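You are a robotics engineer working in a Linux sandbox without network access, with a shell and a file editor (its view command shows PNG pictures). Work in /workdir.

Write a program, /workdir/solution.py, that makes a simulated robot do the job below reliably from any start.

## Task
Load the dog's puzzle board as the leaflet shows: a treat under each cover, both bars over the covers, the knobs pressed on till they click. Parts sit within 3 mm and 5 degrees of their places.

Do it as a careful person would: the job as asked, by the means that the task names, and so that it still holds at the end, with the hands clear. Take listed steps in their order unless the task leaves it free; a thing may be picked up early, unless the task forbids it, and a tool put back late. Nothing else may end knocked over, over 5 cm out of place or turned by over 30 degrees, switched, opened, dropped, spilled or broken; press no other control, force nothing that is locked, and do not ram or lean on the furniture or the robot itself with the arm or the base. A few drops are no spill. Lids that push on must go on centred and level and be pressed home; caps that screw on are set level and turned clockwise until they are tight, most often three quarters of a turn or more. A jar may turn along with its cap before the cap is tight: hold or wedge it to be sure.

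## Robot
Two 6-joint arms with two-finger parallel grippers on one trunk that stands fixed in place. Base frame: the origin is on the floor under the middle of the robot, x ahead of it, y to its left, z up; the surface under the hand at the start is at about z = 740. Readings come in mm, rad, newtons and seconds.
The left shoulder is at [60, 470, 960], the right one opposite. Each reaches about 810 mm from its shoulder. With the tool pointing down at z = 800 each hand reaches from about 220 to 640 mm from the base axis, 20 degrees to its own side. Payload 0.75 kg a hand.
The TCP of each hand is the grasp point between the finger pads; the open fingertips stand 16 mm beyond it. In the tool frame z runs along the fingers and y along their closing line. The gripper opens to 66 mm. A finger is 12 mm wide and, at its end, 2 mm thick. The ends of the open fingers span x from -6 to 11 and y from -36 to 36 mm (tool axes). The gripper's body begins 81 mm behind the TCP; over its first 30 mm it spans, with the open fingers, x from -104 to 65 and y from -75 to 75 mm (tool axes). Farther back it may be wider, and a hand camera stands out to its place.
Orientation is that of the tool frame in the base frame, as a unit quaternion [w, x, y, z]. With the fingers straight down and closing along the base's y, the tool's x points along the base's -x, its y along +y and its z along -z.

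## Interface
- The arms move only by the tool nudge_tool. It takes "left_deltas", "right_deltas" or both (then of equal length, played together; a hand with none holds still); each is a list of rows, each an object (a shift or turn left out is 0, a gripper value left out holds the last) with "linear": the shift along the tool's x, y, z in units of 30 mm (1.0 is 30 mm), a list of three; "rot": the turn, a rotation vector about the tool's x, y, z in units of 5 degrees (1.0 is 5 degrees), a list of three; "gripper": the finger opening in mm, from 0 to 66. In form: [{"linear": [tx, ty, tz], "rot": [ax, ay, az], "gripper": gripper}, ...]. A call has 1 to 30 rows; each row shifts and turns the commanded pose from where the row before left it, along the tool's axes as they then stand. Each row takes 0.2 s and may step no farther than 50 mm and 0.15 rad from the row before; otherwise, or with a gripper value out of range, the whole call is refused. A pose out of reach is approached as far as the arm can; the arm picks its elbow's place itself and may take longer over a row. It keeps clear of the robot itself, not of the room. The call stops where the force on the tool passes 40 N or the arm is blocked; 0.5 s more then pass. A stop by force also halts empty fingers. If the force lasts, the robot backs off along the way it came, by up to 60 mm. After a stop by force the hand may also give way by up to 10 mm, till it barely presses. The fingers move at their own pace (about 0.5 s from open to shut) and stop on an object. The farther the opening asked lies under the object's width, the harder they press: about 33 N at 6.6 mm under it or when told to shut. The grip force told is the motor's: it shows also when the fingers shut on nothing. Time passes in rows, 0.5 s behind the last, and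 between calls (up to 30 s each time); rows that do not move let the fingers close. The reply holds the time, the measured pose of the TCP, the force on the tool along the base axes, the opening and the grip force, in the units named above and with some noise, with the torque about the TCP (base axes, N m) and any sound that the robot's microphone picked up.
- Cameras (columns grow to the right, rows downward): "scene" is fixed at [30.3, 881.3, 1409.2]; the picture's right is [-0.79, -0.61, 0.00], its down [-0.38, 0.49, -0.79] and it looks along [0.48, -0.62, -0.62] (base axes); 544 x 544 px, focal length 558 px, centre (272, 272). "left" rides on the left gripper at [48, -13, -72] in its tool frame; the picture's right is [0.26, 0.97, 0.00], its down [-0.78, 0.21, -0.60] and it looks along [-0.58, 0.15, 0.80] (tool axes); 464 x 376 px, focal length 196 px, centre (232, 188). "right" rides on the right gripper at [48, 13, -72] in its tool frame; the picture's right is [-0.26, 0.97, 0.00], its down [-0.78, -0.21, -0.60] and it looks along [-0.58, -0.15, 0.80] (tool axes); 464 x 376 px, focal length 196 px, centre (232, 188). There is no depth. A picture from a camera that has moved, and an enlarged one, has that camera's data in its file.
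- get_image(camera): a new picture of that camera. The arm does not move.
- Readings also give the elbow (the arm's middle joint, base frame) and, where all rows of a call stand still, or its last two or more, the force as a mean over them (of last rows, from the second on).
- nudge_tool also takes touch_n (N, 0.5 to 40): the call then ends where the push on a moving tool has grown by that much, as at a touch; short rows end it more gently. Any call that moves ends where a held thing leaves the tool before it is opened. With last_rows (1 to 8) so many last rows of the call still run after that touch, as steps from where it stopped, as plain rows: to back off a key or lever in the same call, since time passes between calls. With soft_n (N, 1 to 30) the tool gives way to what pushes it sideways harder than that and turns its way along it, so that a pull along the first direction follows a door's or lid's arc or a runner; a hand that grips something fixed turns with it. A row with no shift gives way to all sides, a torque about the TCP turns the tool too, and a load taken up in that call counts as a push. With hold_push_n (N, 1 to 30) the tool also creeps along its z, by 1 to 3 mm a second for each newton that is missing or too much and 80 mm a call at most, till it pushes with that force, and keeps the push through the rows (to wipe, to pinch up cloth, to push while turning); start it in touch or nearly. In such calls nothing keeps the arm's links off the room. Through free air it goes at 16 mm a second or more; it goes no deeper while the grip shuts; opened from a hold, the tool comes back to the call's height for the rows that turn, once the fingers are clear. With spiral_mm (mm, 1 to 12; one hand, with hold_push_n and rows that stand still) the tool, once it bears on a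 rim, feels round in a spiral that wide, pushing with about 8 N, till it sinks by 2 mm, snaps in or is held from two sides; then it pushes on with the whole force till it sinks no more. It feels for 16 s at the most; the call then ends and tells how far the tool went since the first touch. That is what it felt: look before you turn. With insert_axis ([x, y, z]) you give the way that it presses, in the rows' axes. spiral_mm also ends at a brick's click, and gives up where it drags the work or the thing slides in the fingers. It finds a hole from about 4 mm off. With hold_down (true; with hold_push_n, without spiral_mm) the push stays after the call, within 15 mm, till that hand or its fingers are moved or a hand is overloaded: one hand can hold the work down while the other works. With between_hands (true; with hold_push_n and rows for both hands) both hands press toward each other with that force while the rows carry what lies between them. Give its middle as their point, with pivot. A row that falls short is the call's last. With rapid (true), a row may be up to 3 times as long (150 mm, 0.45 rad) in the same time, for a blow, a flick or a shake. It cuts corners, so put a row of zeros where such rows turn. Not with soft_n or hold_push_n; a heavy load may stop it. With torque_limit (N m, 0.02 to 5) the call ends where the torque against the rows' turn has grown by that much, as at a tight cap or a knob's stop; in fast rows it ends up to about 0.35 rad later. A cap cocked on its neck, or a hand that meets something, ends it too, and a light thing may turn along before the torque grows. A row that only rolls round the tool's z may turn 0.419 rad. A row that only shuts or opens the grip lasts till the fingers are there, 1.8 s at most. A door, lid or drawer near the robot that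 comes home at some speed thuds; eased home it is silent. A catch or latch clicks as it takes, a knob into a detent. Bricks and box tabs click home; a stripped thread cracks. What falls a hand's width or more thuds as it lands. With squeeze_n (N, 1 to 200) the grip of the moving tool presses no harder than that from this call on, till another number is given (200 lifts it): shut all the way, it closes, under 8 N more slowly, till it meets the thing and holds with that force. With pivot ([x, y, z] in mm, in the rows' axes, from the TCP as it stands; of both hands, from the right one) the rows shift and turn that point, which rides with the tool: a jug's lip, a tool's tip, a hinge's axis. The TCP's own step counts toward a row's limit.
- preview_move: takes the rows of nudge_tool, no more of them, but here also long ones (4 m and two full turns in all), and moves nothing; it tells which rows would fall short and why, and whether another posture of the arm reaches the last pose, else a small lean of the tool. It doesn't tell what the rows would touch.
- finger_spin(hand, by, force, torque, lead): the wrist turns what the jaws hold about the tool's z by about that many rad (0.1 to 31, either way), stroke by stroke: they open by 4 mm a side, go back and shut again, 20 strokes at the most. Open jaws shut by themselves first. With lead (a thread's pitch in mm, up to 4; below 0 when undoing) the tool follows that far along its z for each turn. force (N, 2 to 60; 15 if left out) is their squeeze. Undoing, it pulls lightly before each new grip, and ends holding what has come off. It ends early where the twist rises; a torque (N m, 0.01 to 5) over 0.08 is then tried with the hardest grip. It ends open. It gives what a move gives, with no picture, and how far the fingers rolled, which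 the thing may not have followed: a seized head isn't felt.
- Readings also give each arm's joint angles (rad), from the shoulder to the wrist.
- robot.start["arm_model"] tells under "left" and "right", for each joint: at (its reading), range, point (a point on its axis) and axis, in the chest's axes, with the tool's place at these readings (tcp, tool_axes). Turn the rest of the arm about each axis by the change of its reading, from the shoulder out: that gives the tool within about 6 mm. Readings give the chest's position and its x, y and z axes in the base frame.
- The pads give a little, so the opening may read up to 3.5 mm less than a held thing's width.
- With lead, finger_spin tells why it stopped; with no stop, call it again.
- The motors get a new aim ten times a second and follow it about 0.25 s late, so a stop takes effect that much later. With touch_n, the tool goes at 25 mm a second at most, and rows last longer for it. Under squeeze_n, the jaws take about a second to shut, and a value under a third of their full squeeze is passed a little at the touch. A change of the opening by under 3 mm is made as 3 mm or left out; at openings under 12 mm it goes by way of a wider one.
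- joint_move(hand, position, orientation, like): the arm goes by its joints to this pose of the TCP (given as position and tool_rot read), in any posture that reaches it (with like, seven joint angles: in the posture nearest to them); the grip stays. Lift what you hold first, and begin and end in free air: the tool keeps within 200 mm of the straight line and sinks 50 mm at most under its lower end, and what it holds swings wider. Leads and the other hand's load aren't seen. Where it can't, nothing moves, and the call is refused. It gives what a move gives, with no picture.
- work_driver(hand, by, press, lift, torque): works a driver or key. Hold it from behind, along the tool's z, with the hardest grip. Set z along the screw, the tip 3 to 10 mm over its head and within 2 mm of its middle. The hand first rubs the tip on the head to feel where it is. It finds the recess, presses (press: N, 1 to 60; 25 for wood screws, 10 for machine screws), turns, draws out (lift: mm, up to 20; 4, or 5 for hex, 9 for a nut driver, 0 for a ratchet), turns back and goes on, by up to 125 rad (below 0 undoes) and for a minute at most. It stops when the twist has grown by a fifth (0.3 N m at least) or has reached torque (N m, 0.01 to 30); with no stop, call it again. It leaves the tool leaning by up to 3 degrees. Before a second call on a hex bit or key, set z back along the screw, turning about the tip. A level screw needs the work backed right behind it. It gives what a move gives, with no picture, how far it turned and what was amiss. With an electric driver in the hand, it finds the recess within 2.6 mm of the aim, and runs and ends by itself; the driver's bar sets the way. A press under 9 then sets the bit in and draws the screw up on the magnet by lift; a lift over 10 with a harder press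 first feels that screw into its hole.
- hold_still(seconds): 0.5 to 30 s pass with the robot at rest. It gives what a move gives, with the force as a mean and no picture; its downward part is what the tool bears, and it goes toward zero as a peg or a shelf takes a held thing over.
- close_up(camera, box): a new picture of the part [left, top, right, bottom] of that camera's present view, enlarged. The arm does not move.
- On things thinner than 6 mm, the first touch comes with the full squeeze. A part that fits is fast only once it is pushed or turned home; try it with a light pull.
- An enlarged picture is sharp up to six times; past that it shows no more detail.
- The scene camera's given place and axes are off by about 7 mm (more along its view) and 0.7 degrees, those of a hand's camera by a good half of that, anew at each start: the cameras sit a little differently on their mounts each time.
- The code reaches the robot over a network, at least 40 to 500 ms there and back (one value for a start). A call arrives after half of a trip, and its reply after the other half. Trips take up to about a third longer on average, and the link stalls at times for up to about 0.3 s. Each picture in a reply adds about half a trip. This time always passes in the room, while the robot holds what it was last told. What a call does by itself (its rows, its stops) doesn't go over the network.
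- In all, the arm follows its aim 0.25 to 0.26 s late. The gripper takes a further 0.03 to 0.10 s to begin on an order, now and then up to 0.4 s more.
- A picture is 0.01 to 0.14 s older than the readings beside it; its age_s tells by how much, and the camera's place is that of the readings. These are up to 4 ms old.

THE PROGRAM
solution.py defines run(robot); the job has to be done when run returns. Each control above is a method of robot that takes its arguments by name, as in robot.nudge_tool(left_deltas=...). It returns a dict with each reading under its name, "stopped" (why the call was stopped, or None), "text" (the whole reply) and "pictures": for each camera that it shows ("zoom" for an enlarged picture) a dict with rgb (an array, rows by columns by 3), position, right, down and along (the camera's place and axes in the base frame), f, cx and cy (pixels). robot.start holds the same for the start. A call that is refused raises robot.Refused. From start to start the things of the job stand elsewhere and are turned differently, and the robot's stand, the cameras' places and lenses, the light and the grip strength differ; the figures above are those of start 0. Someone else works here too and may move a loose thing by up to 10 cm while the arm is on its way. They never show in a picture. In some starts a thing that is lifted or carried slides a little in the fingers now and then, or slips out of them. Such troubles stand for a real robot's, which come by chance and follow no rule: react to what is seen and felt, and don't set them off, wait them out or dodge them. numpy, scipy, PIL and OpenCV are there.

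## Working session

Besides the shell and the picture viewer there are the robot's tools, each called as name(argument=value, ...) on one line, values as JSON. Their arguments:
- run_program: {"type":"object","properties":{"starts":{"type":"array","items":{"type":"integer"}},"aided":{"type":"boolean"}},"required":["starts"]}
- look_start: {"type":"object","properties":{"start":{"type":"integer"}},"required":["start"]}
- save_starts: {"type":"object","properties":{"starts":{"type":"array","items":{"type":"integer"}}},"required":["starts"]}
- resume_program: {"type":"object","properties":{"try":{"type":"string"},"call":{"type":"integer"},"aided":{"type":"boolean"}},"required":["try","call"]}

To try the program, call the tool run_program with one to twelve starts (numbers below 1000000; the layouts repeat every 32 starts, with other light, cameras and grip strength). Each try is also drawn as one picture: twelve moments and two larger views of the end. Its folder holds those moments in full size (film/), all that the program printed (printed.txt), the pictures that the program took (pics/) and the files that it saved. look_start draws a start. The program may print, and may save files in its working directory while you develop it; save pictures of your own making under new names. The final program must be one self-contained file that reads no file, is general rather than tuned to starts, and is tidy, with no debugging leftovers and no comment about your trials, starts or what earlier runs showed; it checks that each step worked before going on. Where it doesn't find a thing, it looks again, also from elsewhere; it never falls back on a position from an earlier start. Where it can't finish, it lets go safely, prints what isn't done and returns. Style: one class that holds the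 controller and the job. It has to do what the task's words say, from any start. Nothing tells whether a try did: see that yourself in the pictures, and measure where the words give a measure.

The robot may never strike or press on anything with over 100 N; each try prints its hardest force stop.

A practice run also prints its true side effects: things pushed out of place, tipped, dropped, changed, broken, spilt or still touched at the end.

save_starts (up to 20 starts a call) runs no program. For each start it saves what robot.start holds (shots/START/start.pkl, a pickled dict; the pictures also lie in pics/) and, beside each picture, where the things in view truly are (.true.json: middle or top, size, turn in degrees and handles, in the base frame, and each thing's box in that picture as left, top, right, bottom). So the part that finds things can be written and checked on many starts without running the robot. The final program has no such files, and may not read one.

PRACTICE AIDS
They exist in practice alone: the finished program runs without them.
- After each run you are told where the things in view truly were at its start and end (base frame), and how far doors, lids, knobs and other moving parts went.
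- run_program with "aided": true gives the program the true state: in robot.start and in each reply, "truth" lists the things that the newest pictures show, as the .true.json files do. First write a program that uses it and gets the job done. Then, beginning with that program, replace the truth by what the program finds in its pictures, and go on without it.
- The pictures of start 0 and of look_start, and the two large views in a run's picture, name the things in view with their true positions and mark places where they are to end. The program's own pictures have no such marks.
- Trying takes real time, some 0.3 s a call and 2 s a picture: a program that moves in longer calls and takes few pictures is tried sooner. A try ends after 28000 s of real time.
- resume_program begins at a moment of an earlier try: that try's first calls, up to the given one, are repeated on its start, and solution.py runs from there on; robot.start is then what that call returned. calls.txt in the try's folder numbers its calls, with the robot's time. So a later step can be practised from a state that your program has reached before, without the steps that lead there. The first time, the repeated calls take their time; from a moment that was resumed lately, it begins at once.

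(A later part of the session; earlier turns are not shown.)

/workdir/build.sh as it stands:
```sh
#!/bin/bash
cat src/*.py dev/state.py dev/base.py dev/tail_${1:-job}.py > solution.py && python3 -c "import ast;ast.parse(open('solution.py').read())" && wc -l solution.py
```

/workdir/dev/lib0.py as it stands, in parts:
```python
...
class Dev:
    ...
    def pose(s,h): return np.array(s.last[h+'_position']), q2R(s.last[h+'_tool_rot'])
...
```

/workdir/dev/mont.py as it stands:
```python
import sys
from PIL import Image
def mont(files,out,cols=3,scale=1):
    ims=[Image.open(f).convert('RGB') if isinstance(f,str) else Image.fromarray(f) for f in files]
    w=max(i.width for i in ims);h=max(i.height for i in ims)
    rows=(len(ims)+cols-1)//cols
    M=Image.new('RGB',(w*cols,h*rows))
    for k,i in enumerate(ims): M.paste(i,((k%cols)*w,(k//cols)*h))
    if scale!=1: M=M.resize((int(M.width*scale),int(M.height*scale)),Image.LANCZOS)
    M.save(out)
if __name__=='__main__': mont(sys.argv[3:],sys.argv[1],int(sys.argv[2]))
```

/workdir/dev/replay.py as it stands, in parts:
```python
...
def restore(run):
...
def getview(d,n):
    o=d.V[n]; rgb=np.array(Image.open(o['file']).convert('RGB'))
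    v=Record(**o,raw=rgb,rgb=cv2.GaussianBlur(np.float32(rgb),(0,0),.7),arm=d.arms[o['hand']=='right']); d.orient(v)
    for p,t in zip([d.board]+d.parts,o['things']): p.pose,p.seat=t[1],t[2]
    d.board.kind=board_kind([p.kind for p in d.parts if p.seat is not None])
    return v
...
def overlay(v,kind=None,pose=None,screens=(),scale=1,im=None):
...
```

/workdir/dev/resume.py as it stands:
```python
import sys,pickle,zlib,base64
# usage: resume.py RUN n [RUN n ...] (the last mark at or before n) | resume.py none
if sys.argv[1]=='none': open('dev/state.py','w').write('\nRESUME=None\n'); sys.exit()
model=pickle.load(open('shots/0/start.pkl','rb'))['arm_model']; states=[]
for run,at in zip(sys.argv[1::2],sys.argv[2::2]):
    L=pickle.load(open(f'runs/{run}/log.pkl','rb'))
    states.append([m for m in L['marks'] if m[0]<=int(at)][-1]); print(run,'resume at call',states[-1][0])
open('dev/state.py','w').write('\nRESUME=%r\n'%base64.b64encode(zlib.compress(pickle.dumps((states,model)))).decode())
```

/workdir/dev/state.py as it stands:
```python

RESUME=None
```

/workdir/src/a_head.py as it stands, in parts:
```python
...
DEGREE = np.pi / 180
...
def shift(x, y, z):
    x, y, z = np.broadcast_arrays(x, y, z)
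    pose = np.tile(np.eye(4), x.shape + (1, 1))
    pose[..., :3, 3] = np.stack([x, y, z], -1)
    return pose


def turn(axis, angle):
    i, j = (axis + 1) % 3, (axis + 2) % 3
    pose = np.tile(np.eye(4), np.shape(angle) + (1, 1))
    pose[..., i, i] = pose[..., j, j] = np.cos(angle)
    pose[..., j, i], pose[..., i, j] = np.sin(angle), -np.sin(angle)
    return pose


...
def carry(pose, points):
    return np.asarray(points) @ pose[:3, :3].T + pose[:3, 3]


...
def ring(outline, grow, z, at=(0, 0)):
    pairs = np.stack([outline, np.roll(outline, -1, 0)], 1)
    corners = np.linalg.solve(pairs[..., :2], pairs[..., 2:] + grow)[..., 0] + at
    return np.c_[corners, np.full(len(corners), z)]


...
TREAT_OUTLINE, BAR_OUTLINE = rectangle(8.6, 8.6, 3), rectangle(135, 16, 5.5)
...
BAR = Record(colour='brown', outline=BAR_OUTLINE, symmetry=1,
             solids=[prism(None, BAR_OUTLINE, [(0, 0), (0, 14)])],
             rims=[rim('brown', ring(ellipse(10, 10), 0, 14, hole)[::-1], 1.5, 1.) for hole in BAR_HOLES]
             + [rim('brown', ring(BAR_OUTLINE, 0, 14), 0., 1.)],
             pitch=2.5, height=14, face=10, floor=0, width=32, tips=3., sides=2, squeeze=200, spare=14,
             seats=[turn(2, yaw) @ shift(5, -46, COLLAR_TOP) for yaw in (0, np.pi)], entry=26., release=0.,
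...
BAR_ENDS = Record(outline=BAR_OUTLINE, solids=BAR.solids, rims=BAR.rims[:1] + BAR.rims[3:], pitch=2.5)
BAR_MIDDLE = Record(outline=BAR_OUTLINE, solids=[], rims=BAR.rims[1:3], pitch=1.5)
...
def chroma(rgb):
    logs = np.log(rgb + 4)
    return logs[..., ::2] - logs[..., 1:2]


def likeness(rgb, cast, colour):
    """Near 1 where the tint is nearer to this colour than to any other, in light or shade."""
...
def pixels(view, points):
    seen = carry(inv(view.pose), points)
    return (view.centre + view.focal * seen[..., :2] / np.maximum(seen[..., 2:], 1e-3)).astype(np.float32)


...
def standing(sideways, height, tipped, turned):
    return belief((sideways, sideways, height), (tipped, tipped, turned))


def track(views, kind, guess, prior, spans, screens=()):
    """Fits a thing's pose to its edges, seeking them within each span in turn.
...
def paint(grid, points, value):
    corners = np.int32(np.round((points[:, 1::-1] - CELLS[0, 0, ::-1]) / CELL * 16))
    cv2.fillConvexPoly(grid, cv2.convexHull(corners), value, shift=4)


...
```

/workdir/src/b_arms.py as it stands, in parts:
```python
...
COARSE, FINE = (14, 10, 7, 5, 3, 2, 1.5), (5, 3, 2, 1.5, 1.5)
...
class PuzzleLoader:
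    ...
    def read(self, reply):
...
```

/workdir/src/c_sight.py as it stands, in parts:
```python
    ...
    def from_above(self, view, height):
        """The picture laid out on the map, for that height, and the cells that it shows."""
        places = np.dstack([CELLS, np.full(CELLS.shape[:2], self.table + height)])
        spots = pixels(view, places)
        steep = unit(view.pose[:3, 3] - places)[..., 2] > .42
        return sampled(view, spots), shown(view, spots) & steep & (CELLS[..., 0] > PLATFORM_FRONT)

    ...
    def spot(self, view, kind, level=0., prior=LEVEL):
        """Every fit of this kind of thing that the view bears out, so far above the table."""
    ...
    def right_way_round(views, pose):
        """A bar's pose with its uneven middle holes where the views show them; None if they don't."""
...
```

run_program(starts=[27,28,29,30,31])

```text
start 27: the program ran to its end; ended at 1225 s after 683 calls; force stops 0; side effects: none; picture: runs/044_start27/film.png
truly, at the start (base frame, mm): puzzle board middle [534.0, 16.0, 775.0], turned -93.0 degrees; dog treat middle [366.0, -363.0, 752.0], turned -65.0 degrees; dog treat middle [381.0, -409.0, 752.0], turned -84.0 degrees; dog treat middle [412.0, -348.0, 752.0], turned -68.0 degrees; dog treat middle [427.0, -394.0, 752.0], turned -57.0 degrees; dog treat middle [457.0, -333.0, 752.0], turned -77.0 degrees; dog treat middle [472.0, -379.0, 752.0], turned -62.0 degrees; round cover middle [362.0, 321.0, 759.0], turned -122.0 degrees; square cover middle [688.0, 303.0, 759.0], turned 130.0 degrees; triangle cover middle [709.0, 395.0, 759.0], turned -108.0 degrees; hexagon cover middle [410.0, 478.0, 759.0], turned 101.0 degrees; oval cover middle [513.0, 492.0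, 759.0], turned -37.0 degrees; pentagon cover middle [522.0, 272.0, 759.0], turned -13.0 degrees; lock bar middle [487.0, -234.0, 747.0], turned 5.0 degrees; lock bar middle [703.0, -403.0, 747.0], turned -99.0 degrees; lock knob middle [604.0, 446.0, 753.0], turned 167.0 degrees
truly, at the end (base frame, mm): puzzle board middle [342.0, 24.0, 775.0], turned -70.0 degrees; round cover middle [262.0, 108.0, 789.0], turned -151.0 degrees; square cover middle [288.0, 36.0, 789.0], turned 111.0 degrees; triangle cover middle [314.0, -42.0, 789.0], turned 170.0 degrees; hexagon cover middle [422.0, -59.0, 789.0], turned -10.0 degrees; oval cover middle [396.0, 12.0, 789.0], turned -69.0 degrees; pentagon cover middle [371.0, 85.0, 789.0], turned -70.0 degrees; lock bar middle [302.0, 4.0, 790.0], turned -70.0 degrees; lock bar middle [385.0, 45.0, 790.0], turned 111.0 degrees; lock knob middle [344.0, 148.0, 811.0], turned 82.0 degrees; lock knob middle [339.0, -101.0, 811.0], turned -65.0 degrees; treat tray middle [419.0, -371.0, 746.0], turned -72.0 degrees
Setback: the bar did not go in.
Setback: the right arm cannot reach there.
The puzzle board is loaded.

start 28: the program ran to its end; ended at 1721 s after 777 calls; force stops 0; side effects: none; picture: runs/044_start28/film.png
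truly, at the start (base frame, mm): puzzle board middle [484.0, -83.0, 775.0], turned 174.0 degrees; dog treat middle [491.0, -395.0, 752.0], turned -98.0 degrees; dog treat middle [479.0, -441.0, 752.0], turned -117.0 degrees; dog treat middle [538.0, -408.0, 752.0], turned -101.0 degrees; dog treat middle [525.0, -454.0, 752.0], turned -90.0 degrees; dog treat middle [584.0, -420.0, 752.0], turned -110.0 degrees; dog treat middle [571.0, -466.0, 752.0], turned -95.0 degrees; round cover middle [659.0, 338.0, 759.0], turned 72.0 degrees; square cover middle [283.0, 185.0, 759.0], turned 151.0 degrees; triangle cover middle [454.0, 219.0, 759.0], turned 27.0 degrees; hexagon cover middle [501.0, 382.0, 759.0], turned 159.0 degrees; oval cover middle [494.0, 95.0, 759.0], turned 49.0 degrees; pentagon cover middle [629.0, 109.0, 759.0], turned -88.0 degrees; lock bar middle [546.0, -234.0, 747.0], turned 1.0 degrees; lock bar middle [526.0, -298.0, 747.0], turned 180.0 degrees; lock knob middle [619.0, 234.0, 753.0], turned 94.0 degrees
truly, at the end (base frame, mm): puzzle board middle [362.0, -21.0, 775.0], turned 166.0 degrees; round cover middle [477.0, -3.0, 789.0], turned 42.0 degrees; square cover middle [402.0, 16.0, 789.0], turned 166.0 degrees; triangle cover middle [325.0, 38.0, 789.0], turned 46.0 degrees; hexagon cover middle [249.0, -40.0, 789.0], turned 106.0 degrees; oval cover middle [322.0, -59.0, 789.0], turned -15.0 degrees; pentagon cover middle [399.0, -79.0, 789.0], turned -122.0 degrees; lock bar middle [356.0, -68.0, 790.0], turned -13.0 degrees; lock bar middle [370.0, 24.0, 790.0], turned 166.0 degrees; lock knob middle [261.0, 52.0, 811.0], turned 59.0 degrees; lock knob middle [463.0, -95.0, 811.0], turned -82.0 degrees; treat tray middle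 [531.0, -431.0, 746.0], turned -105.0 degrees
Setback: the round cover is not where it was.
Setback: the bar did not go in.
Setback: there is no way to grip the knob.
Setback: there is no way to grip the knob.
Setback: there is no way to grip the knob.
Setback: there is no way to grip the knob.
Setback: there is no way to grip the knob.
Setback: there is no way to grip the knob.
Setback: there is no way to grip the knob.
Setback: there is no way to grip the knob.
The puzzle board is loaded.

start 29: the program ran to its end; ended at 2290 s after 1050 calls; force stops 0; side effects: none; picture: runs/044_start29/film.png
truly, at the start (base frame, mm): puzzle board middle [452.0, -1.0, 775.0], turned 179.0 degrees; dog treat middle [426.0, -275.0, 752.0], turned -97.0 degrees; dog treat middle [414.0, -322.0, 752.0], turned -116.0 degrees; dog treat middle [472.0, -286.0, 752.0], turned -100.0 degrees; dog treat middle [461.0, -333.0, 752.0], turned -89.0 degrees; dog treat middle [519.0, -298.0, 752.0], turned -109.0 degrees; dog treat middle [508.0, -344.0, 752.0], turned -94.0 degrees; round cover middle [616.0, 179.0, 759.0], turned 105.0 degrees; square cover middle [292.0, 182.0, 759.0], turned -117.0 degrees; triangle cover middle [398.0, 377.0, 759.0], turned -13.0 degrees; hexagon cover middle [518.0, 450.0, 759.0], turned -82.0 degrees; oval cover middle [504.0, 549.0, 759.0], turned 178.0 degrees; pentagon cover middle [468.0, 267.0, 759.0], turned 163.0 degrees; lock bar middle [554.0, -159.0, 747.0], turned 6.0 degrees; lock bar middle [424.0, -500.0, 747.0], turned 9.0 degrees; lock knob middle [476.0, 197.0, 753.0], turned -76.0 degrees
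truly, at the end (base frame, mm): puzzle board middle [368.0, 12.0, 775.0], turned -172.0 degrees; square cover middle [391.0, 61.0, 789.0], turned -82.0 degrees; triangle cover middle [321.0, 56.0, 789.0], turned -52.0 degrees; hexagon cover middle [269.0, -48.0, 789.0], turned -171.0 degrees; oval cover middle [345.0, -37.0, 789.0], turned -173.0 degrees; pentagon cover middle [419.0, -30.0, 789.0], turned -172.0 degrees; lock bar middle [463.0, 419.0, 747.0], turned -51.0 degrees; lock bar middle [424.0, -500.0, 747.0], turned 9.0 degrees; lock knob middle [702.0, 292.0, 753.0], turned -73.0 degrees; treat tray middle [467.0, -310.0, 746.0], turned -104.0 degrees
Setback: the oval cover does not sit right.
Setback: the bar is not where it was.
Setback: there is no way to grip the bar.
Not fitted: bar, knob, knob.

start 30: the program ran to its end; ended at 1360 s after 695 calls; force stops 0; side effects: none; picture: runs/044_start30/film.png
truly, at the start (base frame, mm): puzzle board middle [477.0, 13.0, 775.0], turned 177.0 degrees; dog treat middle [449.0, -306.0, 752.0], turned -64.0 degrees; dog treat middle [464.0, -351.0, 752.0], turned -83.0 degrees; dog treat middle [494.0, -290.0, 752.0], turned -67.0 degrees; dog treat middle [510.0, -336.0, 752.0], turned -56.0 degrees; dog treat middle [540.0, -275.0, 752.0], turned -76.0 degrees; dog treat middle [555.0, -320.0, 752.0], turned -61.0 degrees; round cover middle [339.0, 506.0, 759.0], turned -140.0 degrees; square cover middle [272.0, 394.0, 759.0], turned -10.0 degrees; triangle cover middle [600.0, 385.0, 759.0], turned -146.0 degrees; hexagon cover middle [715.0, 365.0, 759.0], turned -108.0 degrees; oval cover middle [635.0, 541.0, 759.0], turned 87.0 degrees; pentagon cover middle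 [374.0, 249.0, 759.0], turned -125.0 degrees; lock bar middle [518.0, -146.0, 747.0], turned 3.0 degrees; lock bar middle [555.0, -200.0, 747.0], turned 180.0 degrees; lock knob middle [583.0, 169.0, 753.0], turned -53.0 degrees
truly, at the end (base frame, mm): puzzle board middle [347.0, 22.0, 775.0], turned -176.0 degrees; round cover middle [450.0, 75.0, 789.0], turned 111.0 degrees; square cover middle [374.0, 70.0, 789.0], turned -86.0 degrees; triangle cover middle [293.0, 67.0, 789.0], turned 65.0 degrees; hexagon cover middle [245.0, -32.0, 789.0], turned -116.0 degrees; oval cover middle [321.0, -27.0, 789.0], turned 5.0 degrees; pentagon cover middle [399.0, -22.0, 789.0], turned -104.0 degrees; lock bar middle [356.0, -24.0, 790.0], turned 4.0 degrees; lock bar middle [339.0, 66.0, 790.0], turned -176.0 degrees; lock knob middle [466.0, -15.0, 811.0], turned -79.0 degrees; lock knob middle [228.0, 60.0, 811.0], turned 61.0 degrees; treat tray middle [502.0, -313.0, 746.0], turned -71.0 degrees
Setback: the triangle cover is not where it was.
Setback: a part has slipped out of the left hand.
The puzzle board is loaded.

start 31: the program ran to its end; ended at 1456 s after 662 calls; force stops 0; side effects: none; picture: runs/044_start31/film.png
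truly, at the start (base frame, mm): puzzle board middle [493.0, -52.0, 775.0], turned -91.0 degrees; dog treat middle [538.0, -434.0, 752.0], turned -63.0 degrees; dog treat middle [555.0, -479.0, 752.0], turned -82.0 degrees; dog treat middle [583.0, -418.0, 752.0], turned -66.0 degrees; dog treat middle [600.0, -463.0, 752.0], turned -55.0 degrees; dog treat middle [629.0, -401.0, 752.0], turned -75.0 degrees; dog treat middle [645.0, -446.0, 752.0], turned -60.0 degrees; round cover middle [459.0, 477.0, 759.0], turned -160.0 degrees; square cover middle [507.0, 290.0, 759.0], turned 98.0 degrees; triangle cover middle [737.0, 433.0, 759.0], turned 6.0 degrees; hexagon cover middle [606.0, 328.0, 759.0], turned -94.0 degrees; oval cover middle [399.0, 316.0, 759.0], turned -94.0 degrees; pentagon cover middle [370.0, 198.0, 759.0], turned 21.0 degrees; lock bar middle [535.0, -243.0, 747.0], turned 1.0 degrees; lock bar middle [572.0, -311.0, 747.0], turned -176.0 degrees; lock knob middle [737.0, 275.0, 753.0], turned -43.0 degrees
truly, at the end (base frame, mm): puzzle board middle [296.0, -20.0, 775.0], turned -93.0 degrees; round cover middle [255.0, 88.0, 789.0], turned 147.0 degrees; square cover middle [251.0, 12.0, 789.0], turned 88.0 degrees; triangle cover middle [254.0, -64.0, 789.0], turned -94.0 degrees; hexagon cover middle [337.0, -128.0, 789.0], turned -93.0 degrees; oval cover middle [341.0, -52.0, 789.0], turned -90.0 degrees; pentagon cover middle [346.0, 26.0, 789.0], turned -21.0 degrees; lock bar middle [342.0, -18.0, 790.0], turned 87.0 degrees; lock bar middle [250.0, -21.0, 790.0], turned -92.0 degrees; lock knob middle [245.0, -133.0, 811.0], turned -71.0 degrees; lock knob middle [348.0, 94.0, 811.0], turned 95.0 degrees; treat tray middle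 [592.0, -440.0, 746.0], turned -70.0 degrees
Setback: the pentagon cover is not where it was.
The puzzle board is loaded.
```

View /workdir/runs/044_start29/film.png

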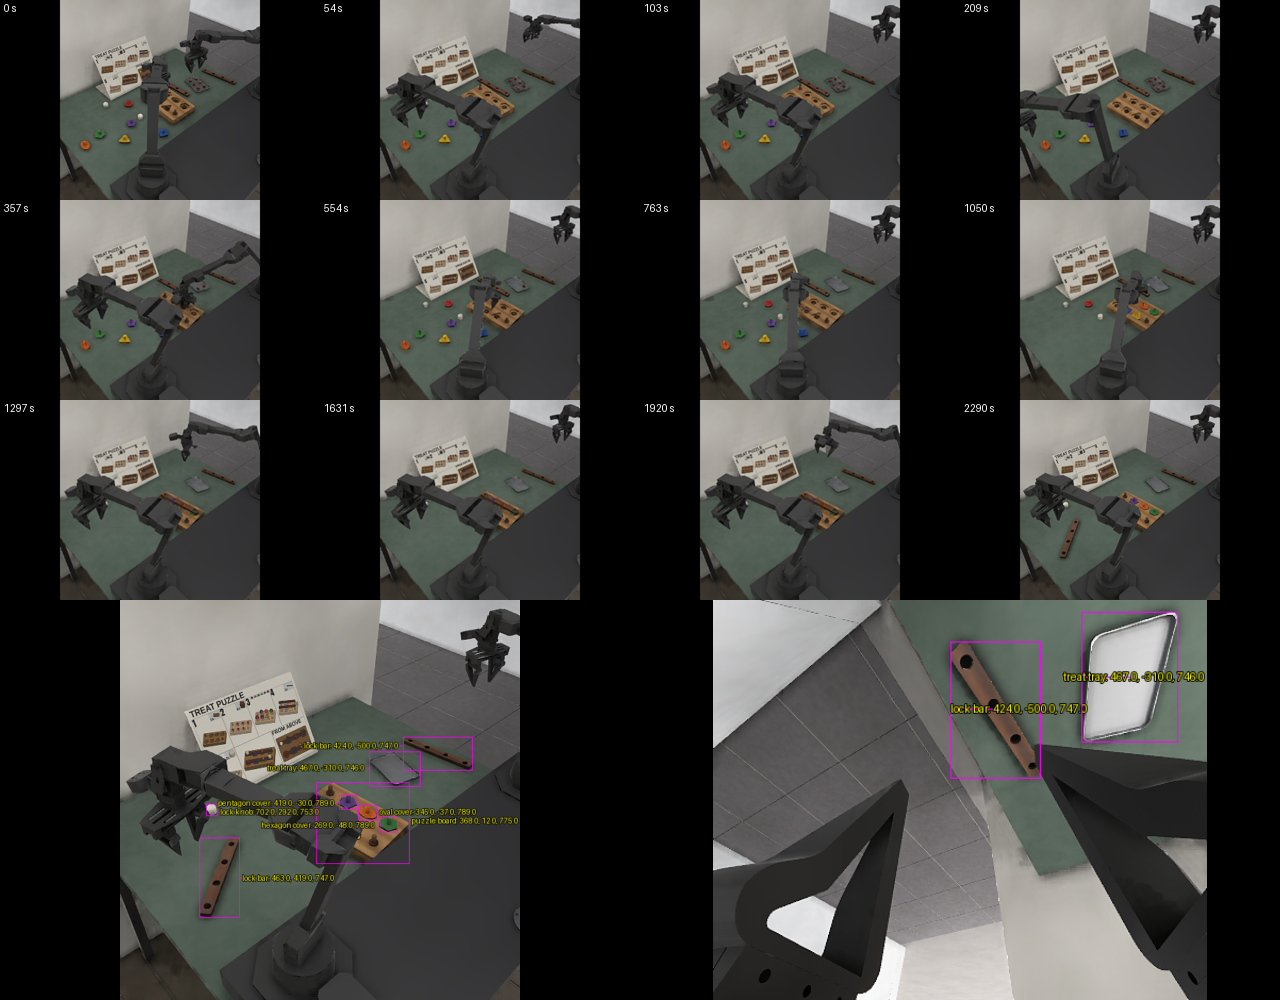

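```bash
cd /workdir; cp solution.py old/final_044.py; ls runs/044_start29 runs/044_start29/film; ls runs/044_start29/pics | wc -l; ls runs/044_start29/pics | head -5; sed -n 1,12p runs/044_start29/calls.txt | cut -c1-200
```

```text
runs/044_start29:
calls.txt
film
film.png
pics
printed.txt
solution.py

runs/044_start29/film:
00_0s.png
01_54s.png
02_103s.png
03_209s.png
04_357s.png
05_554s.png
06_763s.png
07_1050s.png
08_1297s.png
09_1631s.png
10_1920s.png
11_2290s.png
704
000_left.json
000_left.png
000_right.json
000_right.png
000_scene.json
1 0.8 s joint_move
2 1.6 s joint_move
3 5.9 s nudge_tool
4 10.9 s nudge_tool
5 11.0 s get_image
6 14.9 s nudge_tool
7 15.0 s get_image
8 18.6 s nudge_tool
9 18.7 s get_image
10 21.6 s nudge_tool
11 21.7 s get_image
12 25.5 s nudge_tool
```

```bash
cd /workdir && python3 dev/resume.py none; ./build.sh job
```

```text
1684 solution.py
```

run_program(starts=[29,28])

```text
start 29: the program ran to its end; ended at 1842 s after 939 calls; force stops 0; side effects: none; picture: runs/045_start29/film.png
truly, at the start (base frame, mm): puzzle board middle [452.0, -1.0, 775.0], turned 179.0 degrees; dog treat middle [426.0, -275.0, 752.0], turned -97.0 degrees; dog treat middle [414.0, -322.0, 752.0], turned -116.0 degrees; dog treat middle [472.0, -286.0, 752.0], turned -100.0 degrees; dog treat middle [461.0, -333.0, 752.0], turned -89.0 degrees; dog treat middle [519.0, -298.0, 752.0], turned -109.0 degrees; dog treat middle [508.0, -344.0, 752.0], turned -94.0 degrees; round cover middle [616.0, 179.0, 759.0], turned 105.0 degrees; square cover middle [292.0, 182.0, 759.0], turned -117.0 degrees; triangle cover middle [398.0, 377.0, 759.0], turned -13.0 degrees; hexagon cover middle [518.0, 450.0, 759.0], turned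 -82.0 degrees; oval cover middle [504.0, 549.0, 759.0], turned 178.0 degrees; pentagon cover middle [468.0, 267.0, 759.0], turned 163.0 degrees; lock bar middle [554.0, -159.0, 747.0], turned 6.0 degrees; lock bar middle [424.0, -500.0, 747.0], turned 9.0 degrees; lock knob middle [476.0, 197.0, 753.0], turned -76.0 degrees
truly, at the end (base frame, mm): puzzle board middle [366.0, 12.0, 775.0], turned -173.0 degrees; round cover middle [465.0, 72.0, 789.0], turned 97.0 degrees; square cover middle [391.0, 61.0, 789.0], turned -83.0 degrees; hexagon cover middle [267.0, -46.0, 789.0], turned -172.0 degrees; oval cover middle [342.0, -38.0, 789.0], turned -174.0 degrees; pentagon cover middle [417.0, -31.0, 789.0], turned -173.0 degrees; lock bar middle [377.0, -33.0, 790.0], turned 7.0 degrees; lock bar middle [355.0, 57.0, 790.0], turned -173.0 degrees; lock knob middle [245.0, 44.0, 811.0], turned -120.0 degrees; lock knob middle [487.0, -19.0, 811.0], turned -111.0 degrees; treat tray middle [467.0, -310.0, 746.0], turned -104.0 degrees
Setback: the bar is not where it was.
The puzzle board is loaded.
cpu 276 t 1841.8 fitted 16

start 28: the program ran to its end; ended at 1673 s after 761 calls; force stops 0; side effects: none; picture: runs/045_start28/film.png
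truly, at the start (base frame, mm): puzzle board middle [484.0, -83.0, 775.0], turned 174.0 degrees; dog treat middle [491.0, -395.0, 752.0], turned -98.0 degrees; dog treat middle [479.0, -441.0, 752.0], turned -117.0 degrees; dog treat middle [538.0, -408.0, 752.0], turned -101.0 degrees; dog treat middle [525.0, -454.0, 752.0], turned -90.0 degrees; dog treat middle [584.0, -420.0, 752.0], turned -110.0 degrees; dog treat middle [571.0, -466.0, 752.0], turned -95.0 degrees; round cover middle [659.0, 338.0, 759.0], turned 72.0 degrees; square cover middle [283.0, 185.0, 759.0], turned 151.0 degrees; triangle cover middle [454.0, 219.0, 759.0], turned 27.0 degrees; hexagon cover middle [501.0, 382.0, 759.0], turned 159.0 degrees; oval cover middle [494.0, 95.0, 759.0], turned 49.0 degrees; pentagon cover middle [629.0, 109.0, 759.0], turned -88.0 degrees; lock bar middle [546.0, -234.0, 747.0], turned 1.0 degrees; lock bar middle [526.0, -298.0, 747.0], turned 180.0 degrees; lock knob middle [619.0, 234.0, 753.0], turned 94.0 degrees
truly, at the end (base frame, mm): puzzle board middle [363.0, -23.0, 775.0], turned 167.0 degrees; round cover middle [477.0, -1.0, 789.0], turned 40.0 degrees; square cover middle [403.0, 15.0, 789.0], turned 77.0 degrees; triangle cover middle [324.0, 35.0, 789.0], turned 47.0 degrees; hexagon cover middle [250.0, -45.0, 789.0], turned 108.0 degrees; oval cover middle [324.0, -62.0, 789.0], turned -12.0 degrees; pentagon cover middle [400.0, -80.0, 789.0], turned -119.0 degrees; lock bar middle [358.0, -70.0, 790.0], turned -12.0 degrees; lock bar middle [369.0, 23.0, 790.0], turned 168.0 degrees; lock knob middle [260.0, 47.0, 811.0], turned 40.0 degrees; lock knob middle [466.0, -94.0, 811.0], turned -134.0 degrees; treat tray middle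 [531.0, -431.0, 746.0], turned -105.0 degrees
Setback: there is no way to grip the treat.
Setback: there is no way to grip the knob.
Setback: there is no way to grip the knob.
Setback: there is no way to grip the knob.
Setback: there is no place for the knob.
The puzzle board is loaded.
cpu 150 t 1672.5 fitted 16
```

```bash
cd /workdir; for s in 29 28; do echo "== $s"; grep -E "^(calib|board|treat|bar|knob|[a-z]* cover)|SETBACK|DRAG|SLID|FOUND|FORGOT|SETDOWN|SEARCH|CENTRE|(APPROACH|FIT|RESULT) (bar|knob)" runs/045_start$s/log.txt | cut -c1-200; done
```

```text
== 29
calib True 16 741.002640341159 [1.2 0.8 2.5 1.7 1.4 1.2 1.1 2.2 1.9 1.2 1.0 1.4 0.9 1.1 2.1 1.9]
board (array([454.2,  -5.2, 741.0]), np.float64(178.5))
treat (array([ 426.0, -278.7,  742.9]), np.float64(2.8))
treat (array([ 509.3, -347.5,  742.6]), np.float64(-7.8))
treat (array([ 520.1, -302.4,  742.5]), np.float64(-14.5))
treat (array([ 473.4, -290.4,  742.5]), np.float64(-8.6))
treat (array([ 461.5, -337.1,  742.6]), np.float64(-2.5))
treat (array([ 414.6, -325.2,  742.6]), np.float64(-22.5))
round cover (array([620.1, 173.6, 741.1]), np.float64(-2.6))
square cover (array([296.4, 179.6, 741.7]), np.float64(-28.0))
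triangle cover (array([402.9, 367.7, 740.3]), np.float64(-13.7))
pentagon cover (array([475.7, 264.6, 740.5]), np.float64(15.6))
oval cover (array([513.5, 543.5, 740.9]), np.float64(-2.7))
hexagon cover (array([527.0, 444.7, 739.8]), np.float64(39.1))
bar (array([ 554.1, -162.7,  741.7]), np.float64(5.1))
bar None
knob (array([705.1, 285.4, 741.0]), np.float64(-2.5))
knob (array([479.0, 191.3, 740.6]), np.float64(-6.4))
DRAG board [454.2  -5.2 741.0] 179 176 (array([ 44.7, -44.5]), array([118.0,   3.7]), array([362.3,   4.2]), -171)
DRAG board [370.4   7.9 741.2] -173 60 None
[75] SEARCH bar None 0
   FOUND bar (array([ 551.7, -168.3,  752.7]), 6, 3)
[132] CENTRE [106.0  46.0] [-2.3  0.3  0.1 -0.0 -0.0  1.6]
[151] CENTRE [106.0  46.0] [-2.2  0.6  0.1  0.0 -0.0  0.3]
[304] CENTRE [-30.0 -46.0] [ 0.9 -1.1  0.4 -0.0  0.0  3.8]
[331] SETDOWN treat
[338] SEARCH treat [ 225.3 -162.4  738.9] 0
   FOUND treat (array([ 226.6, -164.2,  742.2]), 76, 0)
[359] SETDOWN treat
[366] SEARCH treat [ 270.1 -144.7  740.2] 0
   FOUND treat (array([ 269.8, -144.5,  742.5]), 0, 0)
[592] APPROACH bar right at [ 551.7 -168.3  752.7] 6 tilt 3 lean 10 gap 54 t 1046.4
[604] FIT bar right [-5.0 46.0 44.0] lean 8
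   RESULT bar [ 1.2  0.4 -1.2  0.5  0.4  0.1] 0.87
[626] APPROACH bar right at [ 554.1 -162.7  741.7] 5 tilt 1 lean 5 gap 54 t 1098.2
[629] SETBACK the bar is not where it was
[629] SEARCH bar [ 554.1 -162.7  741.7] 0
[636] SEARCH bar [ 554.1 -162.7  741.7] 1
[642] SEARCH bar [ 554.1 -162.7  741.7] 2
[668] SEARCH bar [ 554.1 -162.7  741.7] 3
[674] SEARCH bar [ 554.1 -162.7  741.7] 4
[680] SEARCH bar [ 554.1 -162.7  741.7] 5
[706] SEARCH bar [ 554.1 -162.7  741.7] 6
[712] SEARCH bar [ 554.1 -162.7  741.7] 7
[718] SEARCH bar [ 554.1 -162.7  741.7] 8
[744] SEARCH bar [ 554.1 -162.7  741.7] 9
[750] SEARCH bar [ 554.1 -162.7  741.7] 10
[756] SEARCH bar [ 554.1 -162.7  741.7] 11
[782] SEARCH bar [ 554.1 -162.7  741.7] 12
[788] SEARCH bar [ 554.1 -162.7  741.7] 13
[794] SEARCH bar [ 554.1 -162.7  741.7] 14
   FOUND bar (array([ 423.3, -503.6,  740.4]), 9, 2)
[820] APPROACH bar right at [ 423.3 -503.6  740.4] 9 tilt 2 lean 20 gap 54 t 1610.4
[831] FIT bar right [  5.0 -46.0  44.0] lean 20
   RESULT bar [ 1.7 -0.5  0.4 -5.1  1.1 -0.0] 0.86
[857] APPROACH knob left at [479.0 191.3 740.6] -6 tilt 0 lean 0 gap 52 t 1690.8
[870] FIT knob left [116.0 -46.0  58.0] lean 1
   RESULT knob [-0.8 -1.0  2.4 -2.5  5.1 -2.5] 0.85
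   RESULT knob [-0.7 -0.7  1.3 -3.0  3.5 -0.8] 0.82
[906] APPROACH knob left at [705.1 285.4 741.0] -3 tilt 0 lean 30 gap 52 t 1782.7
[917] FIT knob left [-116.0   46.0   58.0] lean 31
   RESULT knob [-1.9  0.2 -0.6  0.4  3.1  0.3] 0.95
== 28
calib True 16 741.1759391038428 [0.8 1.6 1.8 0.6 1.0 1.0 1.1 2.6 1.8 1.5 1.5 1.1 1.9 0.7 0.8 1.2]
board (array([490.0, -85.6, 741.2]), np.float64(173.7))
treat (array([ 531.6, -455.2,  742.8]), np.float64(1.1))
treat (array([ 485.0, -442.5,  743.0]), np.float64(-29.2))
treat (array([ 497.7, -396.0,  743.0]), np.float64(-9.7))
treat (array([ 544.4, -408.6,  742.9]), np.float64(-14.1))
treat (array([ 590.9, -421.6,  743.1]), np.float64(-19.1))
treat (array([ 674.8, -219.8,  743.3]), np.float64(96.6))
round cover (array([665.8, 336.1, 742.3]), np.float64(1.8))
square cover (array([289.6, 182.7, 742.1]), np.float64(-28.8))
triangle cover (array([463.3, 211.6, 740.9]), np.float64(26.4))
pentagon cover (array([631.5, 105.4, 742.0]), np.float64(55.3))
oval cover (array([501.7,  93.2, 740.5]), np.float64(47.1))
hexagon cover (array([509.9, 381.4, 740.1]), np.float64(-21.1))
bar (array([ 530.9, -299.8,  741.8]), np.float64(179.6))
bar (array([ 552.0, -237.1,  742.1]), np.float64(1.2))
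knob (array([625.1, 232.2, 741.3]), np.float64(-1.2))
knob (array([779.2, 311.5, 741.2]), np.float64(15.7))
DRAG board [490.0 -85.6 741.2] 174 338 (array([28.3, 44.2]), array([ 99.3, -43.7]), array([420.6, -49.4]), 161)
DRAG board [429.8 -54.9 741.4] 163 164 (array([ 45.1, -45.4]), array([96.9,  5.1]), array([361.2, -28.7]), 172)
DRAG board [385.0 -35.3 741.8] 169 93 (array([-47.3,  43.7]), array([ 45.5, -15.8]), array([361.1, -18.9]), 167)
DRAG board [371.5 -27.3 741.3] 167 72 None
[140] CENTRE [106.0  46.0] [-1.4 -1.5 -0.1 -0.0 -0.0  1.4]
[156] CENTRE [106.0  46.0] [ 2.1 -1.2 -0.1 -0.0  0.0 -3.9]
[291] SETBACK there is no way to grip the treat
[291] SEARCH treat [ 674.8 -219.8  743.3] 0
[297] SEARCH treat [ 674.8 -219.8  743.3] 1
[303] SEARCH treat [ 674.8 -219.8  743.3] 2
   FOUND treat (array([ 577.4, -469.5,  743.3]), -1, 0)
[545] APPROACH bar right at [ 552.0 -237.1  742.1] 1 tilt 1 lean 0 gap 54 t 1204.9
[555] FIT bar right [-5.0 46.0 44.0] lean 1
   RESULT bar [-1.1  1.2 -0.2  1.1 -0.7 -0.6] 0.89
[577] APPROACH bar right at [ 530.9 -299.8  741.8] 180 tilt 1 lean 10 gap 54 t 1258.6
[587] FIT bar right [  5.0 -46.0  44.0] lean 9
   RESULT bar [ 1.1 -0.9 -0.5  0.4  1.4  0.1] 0.89
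[610] APPROACH knob left at [625.1 232.2 741.3] -1 tilt 0 lean 15 gap 52 t 1319.8
[622] FIT knob left [116.0 -46.0  58.0] lean 14
   RESULT knob [-0.9 -1.3  1.4 -5.8  6.2 -4.6] 0.75
   RESULT knob [-0.6 -2.4  1.1 -8.1  5.7  0.2] 0.88
[662] SETBACK there is no way to grip the knob
[662] SEARCH knob [779.2 311.5 741.2] 0
   FOUND knob (array([780.4, 311.1, 741.3]), 13, 0)
[668] SETBACK there is no way to grip the knob
[668] SEARCH knob [780.4 311.1 741.3] 0
   FOUND knob (array([779.7, 311.9, 741.2]), 3, 0)
[674] SETBACK there is no way to grip the knob
[674] SEARCH knob [779.7 311.9 741.2] 0
   FOUND knob (array([779.0, 311.2, 741.6]), 11, 0)
[680] APPROACH knob left at [779.0 311.2 741.6] 11 tilt 0 lean 55 gap 52 t 1490.8
[692] SETDOWN knob
[692] SETBACK there is no place for the knob
[692] SETDOWN knob
[699] SEARCH knob [266.1 171.0 739.2] 0
   FOUND knob (array([266.0, 170.6, 742.5]), 3, 0)
[706] APPROACH knob right at [266.0 170.6 742.5] 3 tilt 0 lean 25 gap 52 t 1552.7
[722] FIT knob right [-116.0   46.0   58.0] lean 25
   RESULT knob [-0.3 -1.3  1.3 -2.8  0.1  0.9] 1.00
   RESULT knob [-0.2 -1.1  0.5 -2.7 -0.2 -1.5] 1.00
```

```bash
cd /workdir && cat tmp/h10.py; cat dev/show.py | head -40; ls dev tmp | head -120 | tr '\n' ' '
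```

```text
exec(open('dev/replay.py').read())
import time
d,L=restore(sys.argv[1]); kind=KINDS[sys.argv[2]]; ims=[]
for r in sys.argv[3:]:
    a,b=map(int,r.split('-')); V=[getview(d,n) for n in d.V if a<=n<=b]
    t=time.time(); F=sorted(d.hunt(V,kind),key=lambda f:-f.score-.2*min(f.share,1))
    print([v.n for v in V],round(time.time()-t,1),'s')
    for f in F[:5]: print('  ',carry(f.pose,[0,0,kind.height/2]),'tilt',round(tilt(f.pose)/DEGREE),'dir',round(np.arctan2(*f.pose[1::-1,2])/DEGREE),round(f.score,2),round(f.share,2))
    if F:
        for v in V[:3]:
            im=overlay(v,kind,F[0].pose,d.things(),4); c=np.int32(pixels(v,F[0].pose[:3,3])*4); c=np.clip(c,160,np.array(im.shape[1::-1])-160); ims.append(im[c[1]-160:c[1]+160,c[0]-160:c[0]+160])
mont(ims,'tmp/a.png',4)
exec(open('dev/replay.py').read())
# usage: show.py run scale crop cols n...
d,L=restore(sys.argv[1]); sc,crop,cols=map(int,sys.argv[2:5])
mont([fitpic(d,int(n),sc,crop) for n in sys.argv[5:]],'tmp/a.png',cols)
dev: b1.py b2.py b3.py b4.py b5.py b6.py b7.py b8.py b9.py barlib.py base.py calib2.py calib3.py calib_board.py colstat.py cr.py edit.py g1.py g2.py g3.py h1.py h2.py h3.py h4.py h5.py h6.py h7.py h8.py h9.py j1.py j2.py j3.py j4.py j5.py k1.py k2.py k3.py k4.py kin.py lib0.py lib1.py lint.py mont.py p1.py p2.py p3.py p4.py r1.py r2.py r3.py r4.py r5.py replay.py resume.py s1.py s2.py show.py state.py t1.py t10.py t11.py t12.py t2.py t3.py t4.py t5.py t6.py t7.py t8.py t9.py tail_coax.py tail_creep.py tail_drop.py tail_job.py tail_knob.py tail_one.py tail_ramp.py tail_spiral.py tail_survey.py tail_treats.py tr.py util.py v1.py vis.py w1.py w2.py z1.py z2.py z3.py z4.py z5.py  tmp: a.png a.txt b.png b.txt bars.pkl c2.py groups.pkl h10.py h11.py k1.py k2.py k3.py m0.png m1.png m2.png m3.png o1.txt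 o2.txt pnp.pkl r1.py r2.py t1.py 
```

```bash
cd /workdir && cat dev/replay.py; cat > tmp/m1.py <<'E'
exec(open('dev/replay.py').read())
d,L=restore('045_start29'); true=shift(423.3,-503.6,741)@turn(2,9*DEGREE); ims=[]
for p in d.parts: p.pose=None; p.seat=None
for n in d.V:
    if not (n<75 or 642<n<669): continue
    v=getview(d,n)
    f=track([v],BAR,true,standing(5,1.5,1,3),FINE,[])
    if f.visible>.3:
        rgb,known=d.from_above(v,BAR.face); m=np.zeros(known.shape,np.uint8); paint(m,carry(true,ring(BAR_OUTLINE,-3,0)),1); m=(m>0)&known
        lk=likeness(rgb,v.arm.cast,'brown')[m]; t=np.median(chroma(rgb[m])-v.arm.cast,0)
        S=d.spot(v,BAR); 
        print(n,v.arm.hand,f'vis {f.visible:.2f} score {f.score:.2f} share {f.share:.2f} like {lk.mean():.2f} n{m.sum()} tint {t[0]:.2f} {t[1]:.2f}',np.median(rgb[m],0),[(s.pose[:2,3].round(),round(s.score,2),d.right_way_round([v],s.pose) is not None) for s in S])
        ims.append(overlay(v,BAR,f.pose,[],1))
mont(ims,'tmp/a.png',3)
E
python3 tmp/m1.py
```

```text
import sys,pickle,glob,json; sys.path.insert(0,'dev'); sys.path.insert(0,'.')
from mont import mont
from PIL import Image
exec(compile(''.join(open(f).read() for f in sorted(glob.glob('src/*.py'))),'core','exec'))
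np.set_printoptions(precision=2,suppress=True,linewidth=200)
class Fake:
    Refused=ValueError
    def __init__(s): s.start=pickle.load(open('shots/0/start.pkl','rb'))
def rundir(run): return glob.glob(f'runs/{run}*')[0] if not run.startswith('runs') else run
def restore(run):
    run=f'runs/{run}'; L=pickle.load(open(f'{run}/log.pkl','rb')); d=PuzzleLoader(Fake()); S=L['state']; d.run=run
    P=[d.board]+d.parts
    for p,t in zip(P,S['things']): vars(p).update(t)
    for a,o in zip(d.arms,S['arms']): vars(a).update(o); a.held=None
    d.table=S['table']; d.bare=np.unpackbits(S['bare'])[:d.bare.size].reshape(d.bare.shape).copy()
    d.V={o['n']:o for o in L['views']}
    files=sorted((f for f in glob.glob(f'{run}/pics/*.png') if '/000_' not in f),key=lambda f:int(f.split('/')[-1].split('_')[0]))
    for o,f in zip(L['views'][::-1],files[::-1]): o['file']=f
    return d,L
def getview(d,n):
    o=d.V[n]; rgb=np.array(Image.open(o['file']).convert('RGB'))
    v=Record(**o,raw=rgb,rgb=cv2.GaussianBlur(np.float32(rgb),(0,0),.7),arm=d.arms[o['hand']=='right']); d.orient(v)
    for p,t in zip([d.board]+d.parts,o['things']): p.pose,p.seat=t[1],t[2]
    d.board.kind=board_kind([p.kind for p in d.parts if p.seat is not None])
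    return v
KINDS={'treat':TREAT,'bar':BAR,'knob':KNOB,**COVERS}
def scr(d,lst): return [Record(pose=p,kind=d.board.kind if n=='board' else KINDS[n]) for n,p in lst]
def overlay(v,kind=None,pose=None,screens=(),scale=1,im=None):
    if im is None:
        im=v.raw.copy(); im[cv2.morphologyEx(v.open,cv2.MORPH_GRADIENT,np.ones((2,2)))>0]=(255,255,0)
        im=cv2.resize(im,None,fx=scale,fy=scale,interpolation=cv2.INTER_CUBIC)
    if kind is not None:
        E=edges(v,kind,pose,1.5,screens)
        for e,u in zip(E,(pixels(v,carry(pose,E[:,:3]))+.5)*scale-.5):
            cv2.circle(im,(int(u[0]*16),int(u[1]*16)),14,(0,255,255) if e[8] and abs(e[6])<.5+.8*e[7] else (255,0,255),-1,cv2.LINE_AA,4)
    return im
def fitpic(d,n,scale=2,crop=None):
    v=getview(d,n); im=overlay(v,scale=scale); P=[d.board]+d.parts
    for k,g,p,sp,sc in v.fits: im=overlay(v,P[k].kind,p,scr(d,sc),scale,im)
    if crop:
        k,g,p,sp,sc=next((f for f in v.fits if f[0]),v.fits[0]); c=np.int32(pixels(v,carry(p,[0,0,8]))*scale); h=crop*scale//2
        c=np.clip(c,h,np.array(im.shape[1::-1])-h); im=im[c[1]-h:c[1]+h,c[0]-h:c[0]+h].copy()
    cv2.putText(im,str(n),(4,16),0,.55,(255,255,255),2); return im
9 left vis 0.97 score 0.54 share 0.53 like nan n0 tint nan nan [nan nan nan] [(array([ 554., -161.]), np.float64(0.86), True)]
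18 right vis 0.93 score 0.94 share 0.87 like 0.95 n623 tint 0.20 -0.12 [113.57  91.24  77.77] [(array([ 462., -499.]), np.float64(0.71), False)]
20 right vis 1.08 score 0.95 share 1.03 like 0.97 n687 tint 0.26 -0.17 [93.73 71.09 55.63] [(array([ 422., -503.]), np.float64(0.95), False), (array([ 555., -165.]), np.float64(0.9), False)]
44 right vis 0.87 score 0.63 share 0.54 like nan n0 tint nan nan [nan nan nan] [(array([ 555., -161.]), np.float64(0.89), True)]
55 left vis 1.04 score 0.60 share 0.63 like nan n0 tint nan nan [nan nan nan] [(array([ 555., -161.]), np.float64(0.88), False)]
57 left vis 1.05 score 0.54 share 0.56 like nan n0 tint nan nan [nan nan nan] []
59 left vis 1.35 score 0.54 share 0.73 like 0.99 n838 tint 0.20 -0.12 [95.13 74.81 63.53] [(array([ 556., -163.]), np.float64(0.91), False)]
61 left vis 1.10 score 0.50 share 0.55 like nan n0 tint nan nan [nan nan nan] [(array([ 555., -163.]), np.float64(0.81), True)]
649 left vis 0.73 score 0.50 share 0.37 like nan n0 tint nan nan [nan nan nan] []
658 right vis 1.07 score 0.94 share 1.01 like 0.95 n682 tint 0.21 -0.13 [92.45 73.33 62.34] [(array([ 423., -504.]), np.float64(0.94), False)]
660 right vis 0.75 score 0.93 share 0.69 like 0.98 n473 tint 0.26 -0.17 [93.65 71.78 57.47] [(array([ 421., -503.]), np.float64(0.93), False)]
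numpy/_core/fromnumeric.py:3860: RuntimeWarning: Mean of empty slice.
  return _methods._mean(a, axis=axis, dtype=dtype,
numpy/_core/_methods.py:136: RuntimeWarning: invalid value encountered in divide
  ret = um.true_divide(
/workdir/tmp/m1.py:12: RuntimeWarning: Mean of empty slice.
  print(n,v.arm.hand,f'vis {f.visible:.2f} score {f.score:.2f} share {f.share:.2f} like {lk.mean():.2f} n{m.sum()} tint {t[0]:.2f} {t[1]:.2f}',np.median(rgb[m],0),[(s.pose[:2,3].round(),round(s.score,2),d.right_way_round([v],s.pose) is not None) for s in S])
numpy/_core/_methods.py:144: RuntimeWarning: invalid value encountered in divide
  ret = ret.dtype.type(ret / rcount)
```

```bash
cd /workdir && cat > tmp/m2.py <<'E'
exec(open('dev/replay.py').read())
d,L=restore('045_start29'); true=shift(423.3,-503.6,741)@turn(2,9*DEGREE); ims=[]
ways=turn(2,np.array([0,np.pi]))
for n in (18,20,658,660,811,813):
    n=min(d.V,key=lambda k:abs(k-n)); v=getview(d,n)
    fit=track([v],BAR_ENDS,true,standing(5,1.5,.5,3),COARSE[2:])
    print(n,round(fit.visible,2),round(fit.score,2),fit.pose[:3,3],[round(track([v],BAR_MIDDLE,fit.pose@w,standing(*[.01]*4),(2.5,)).score,2) for w in ways])
    im=overlay(v,BAR,fit.pose,[],3); c=np.int32(pixels(v,fit.pose[:3,3])*3); c=np.clip(c,300,np.array(im.shape[1::-1])-300); ims.append(im[c[1]-300:c[1]+300,c[0]-300:c[0]+300])
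mont(ims,'tmp/a.png',3)
E
python3 tmp/m2.py
```

```text
18 0.72 0.95 [ 424.24 -504.85  742.99] [np.float64(0.79), np.float64(0.17)]
20 0.86 0.95 [ 420.8  -502.08  742.49] [np.float64(0.58), np.float64(0.14)]
658 0.86 0.96 [ 421.05 -504.29  743.13] [np.float64(0.39), np.float64(0.14)]
660 0.64 0.93 [ 420.51 -502.47  741.55] [np.float64(0.69), np.float64(0.12)]
810 0.34 0.66 [ 423.77 -504.24  740.87] [np.float64(0.0), np.float64(0.0)]
812 1.21 0.92 [ 423.61 -502.85  740.71] [np.float64(0.76), np.float64(0.15)]
```

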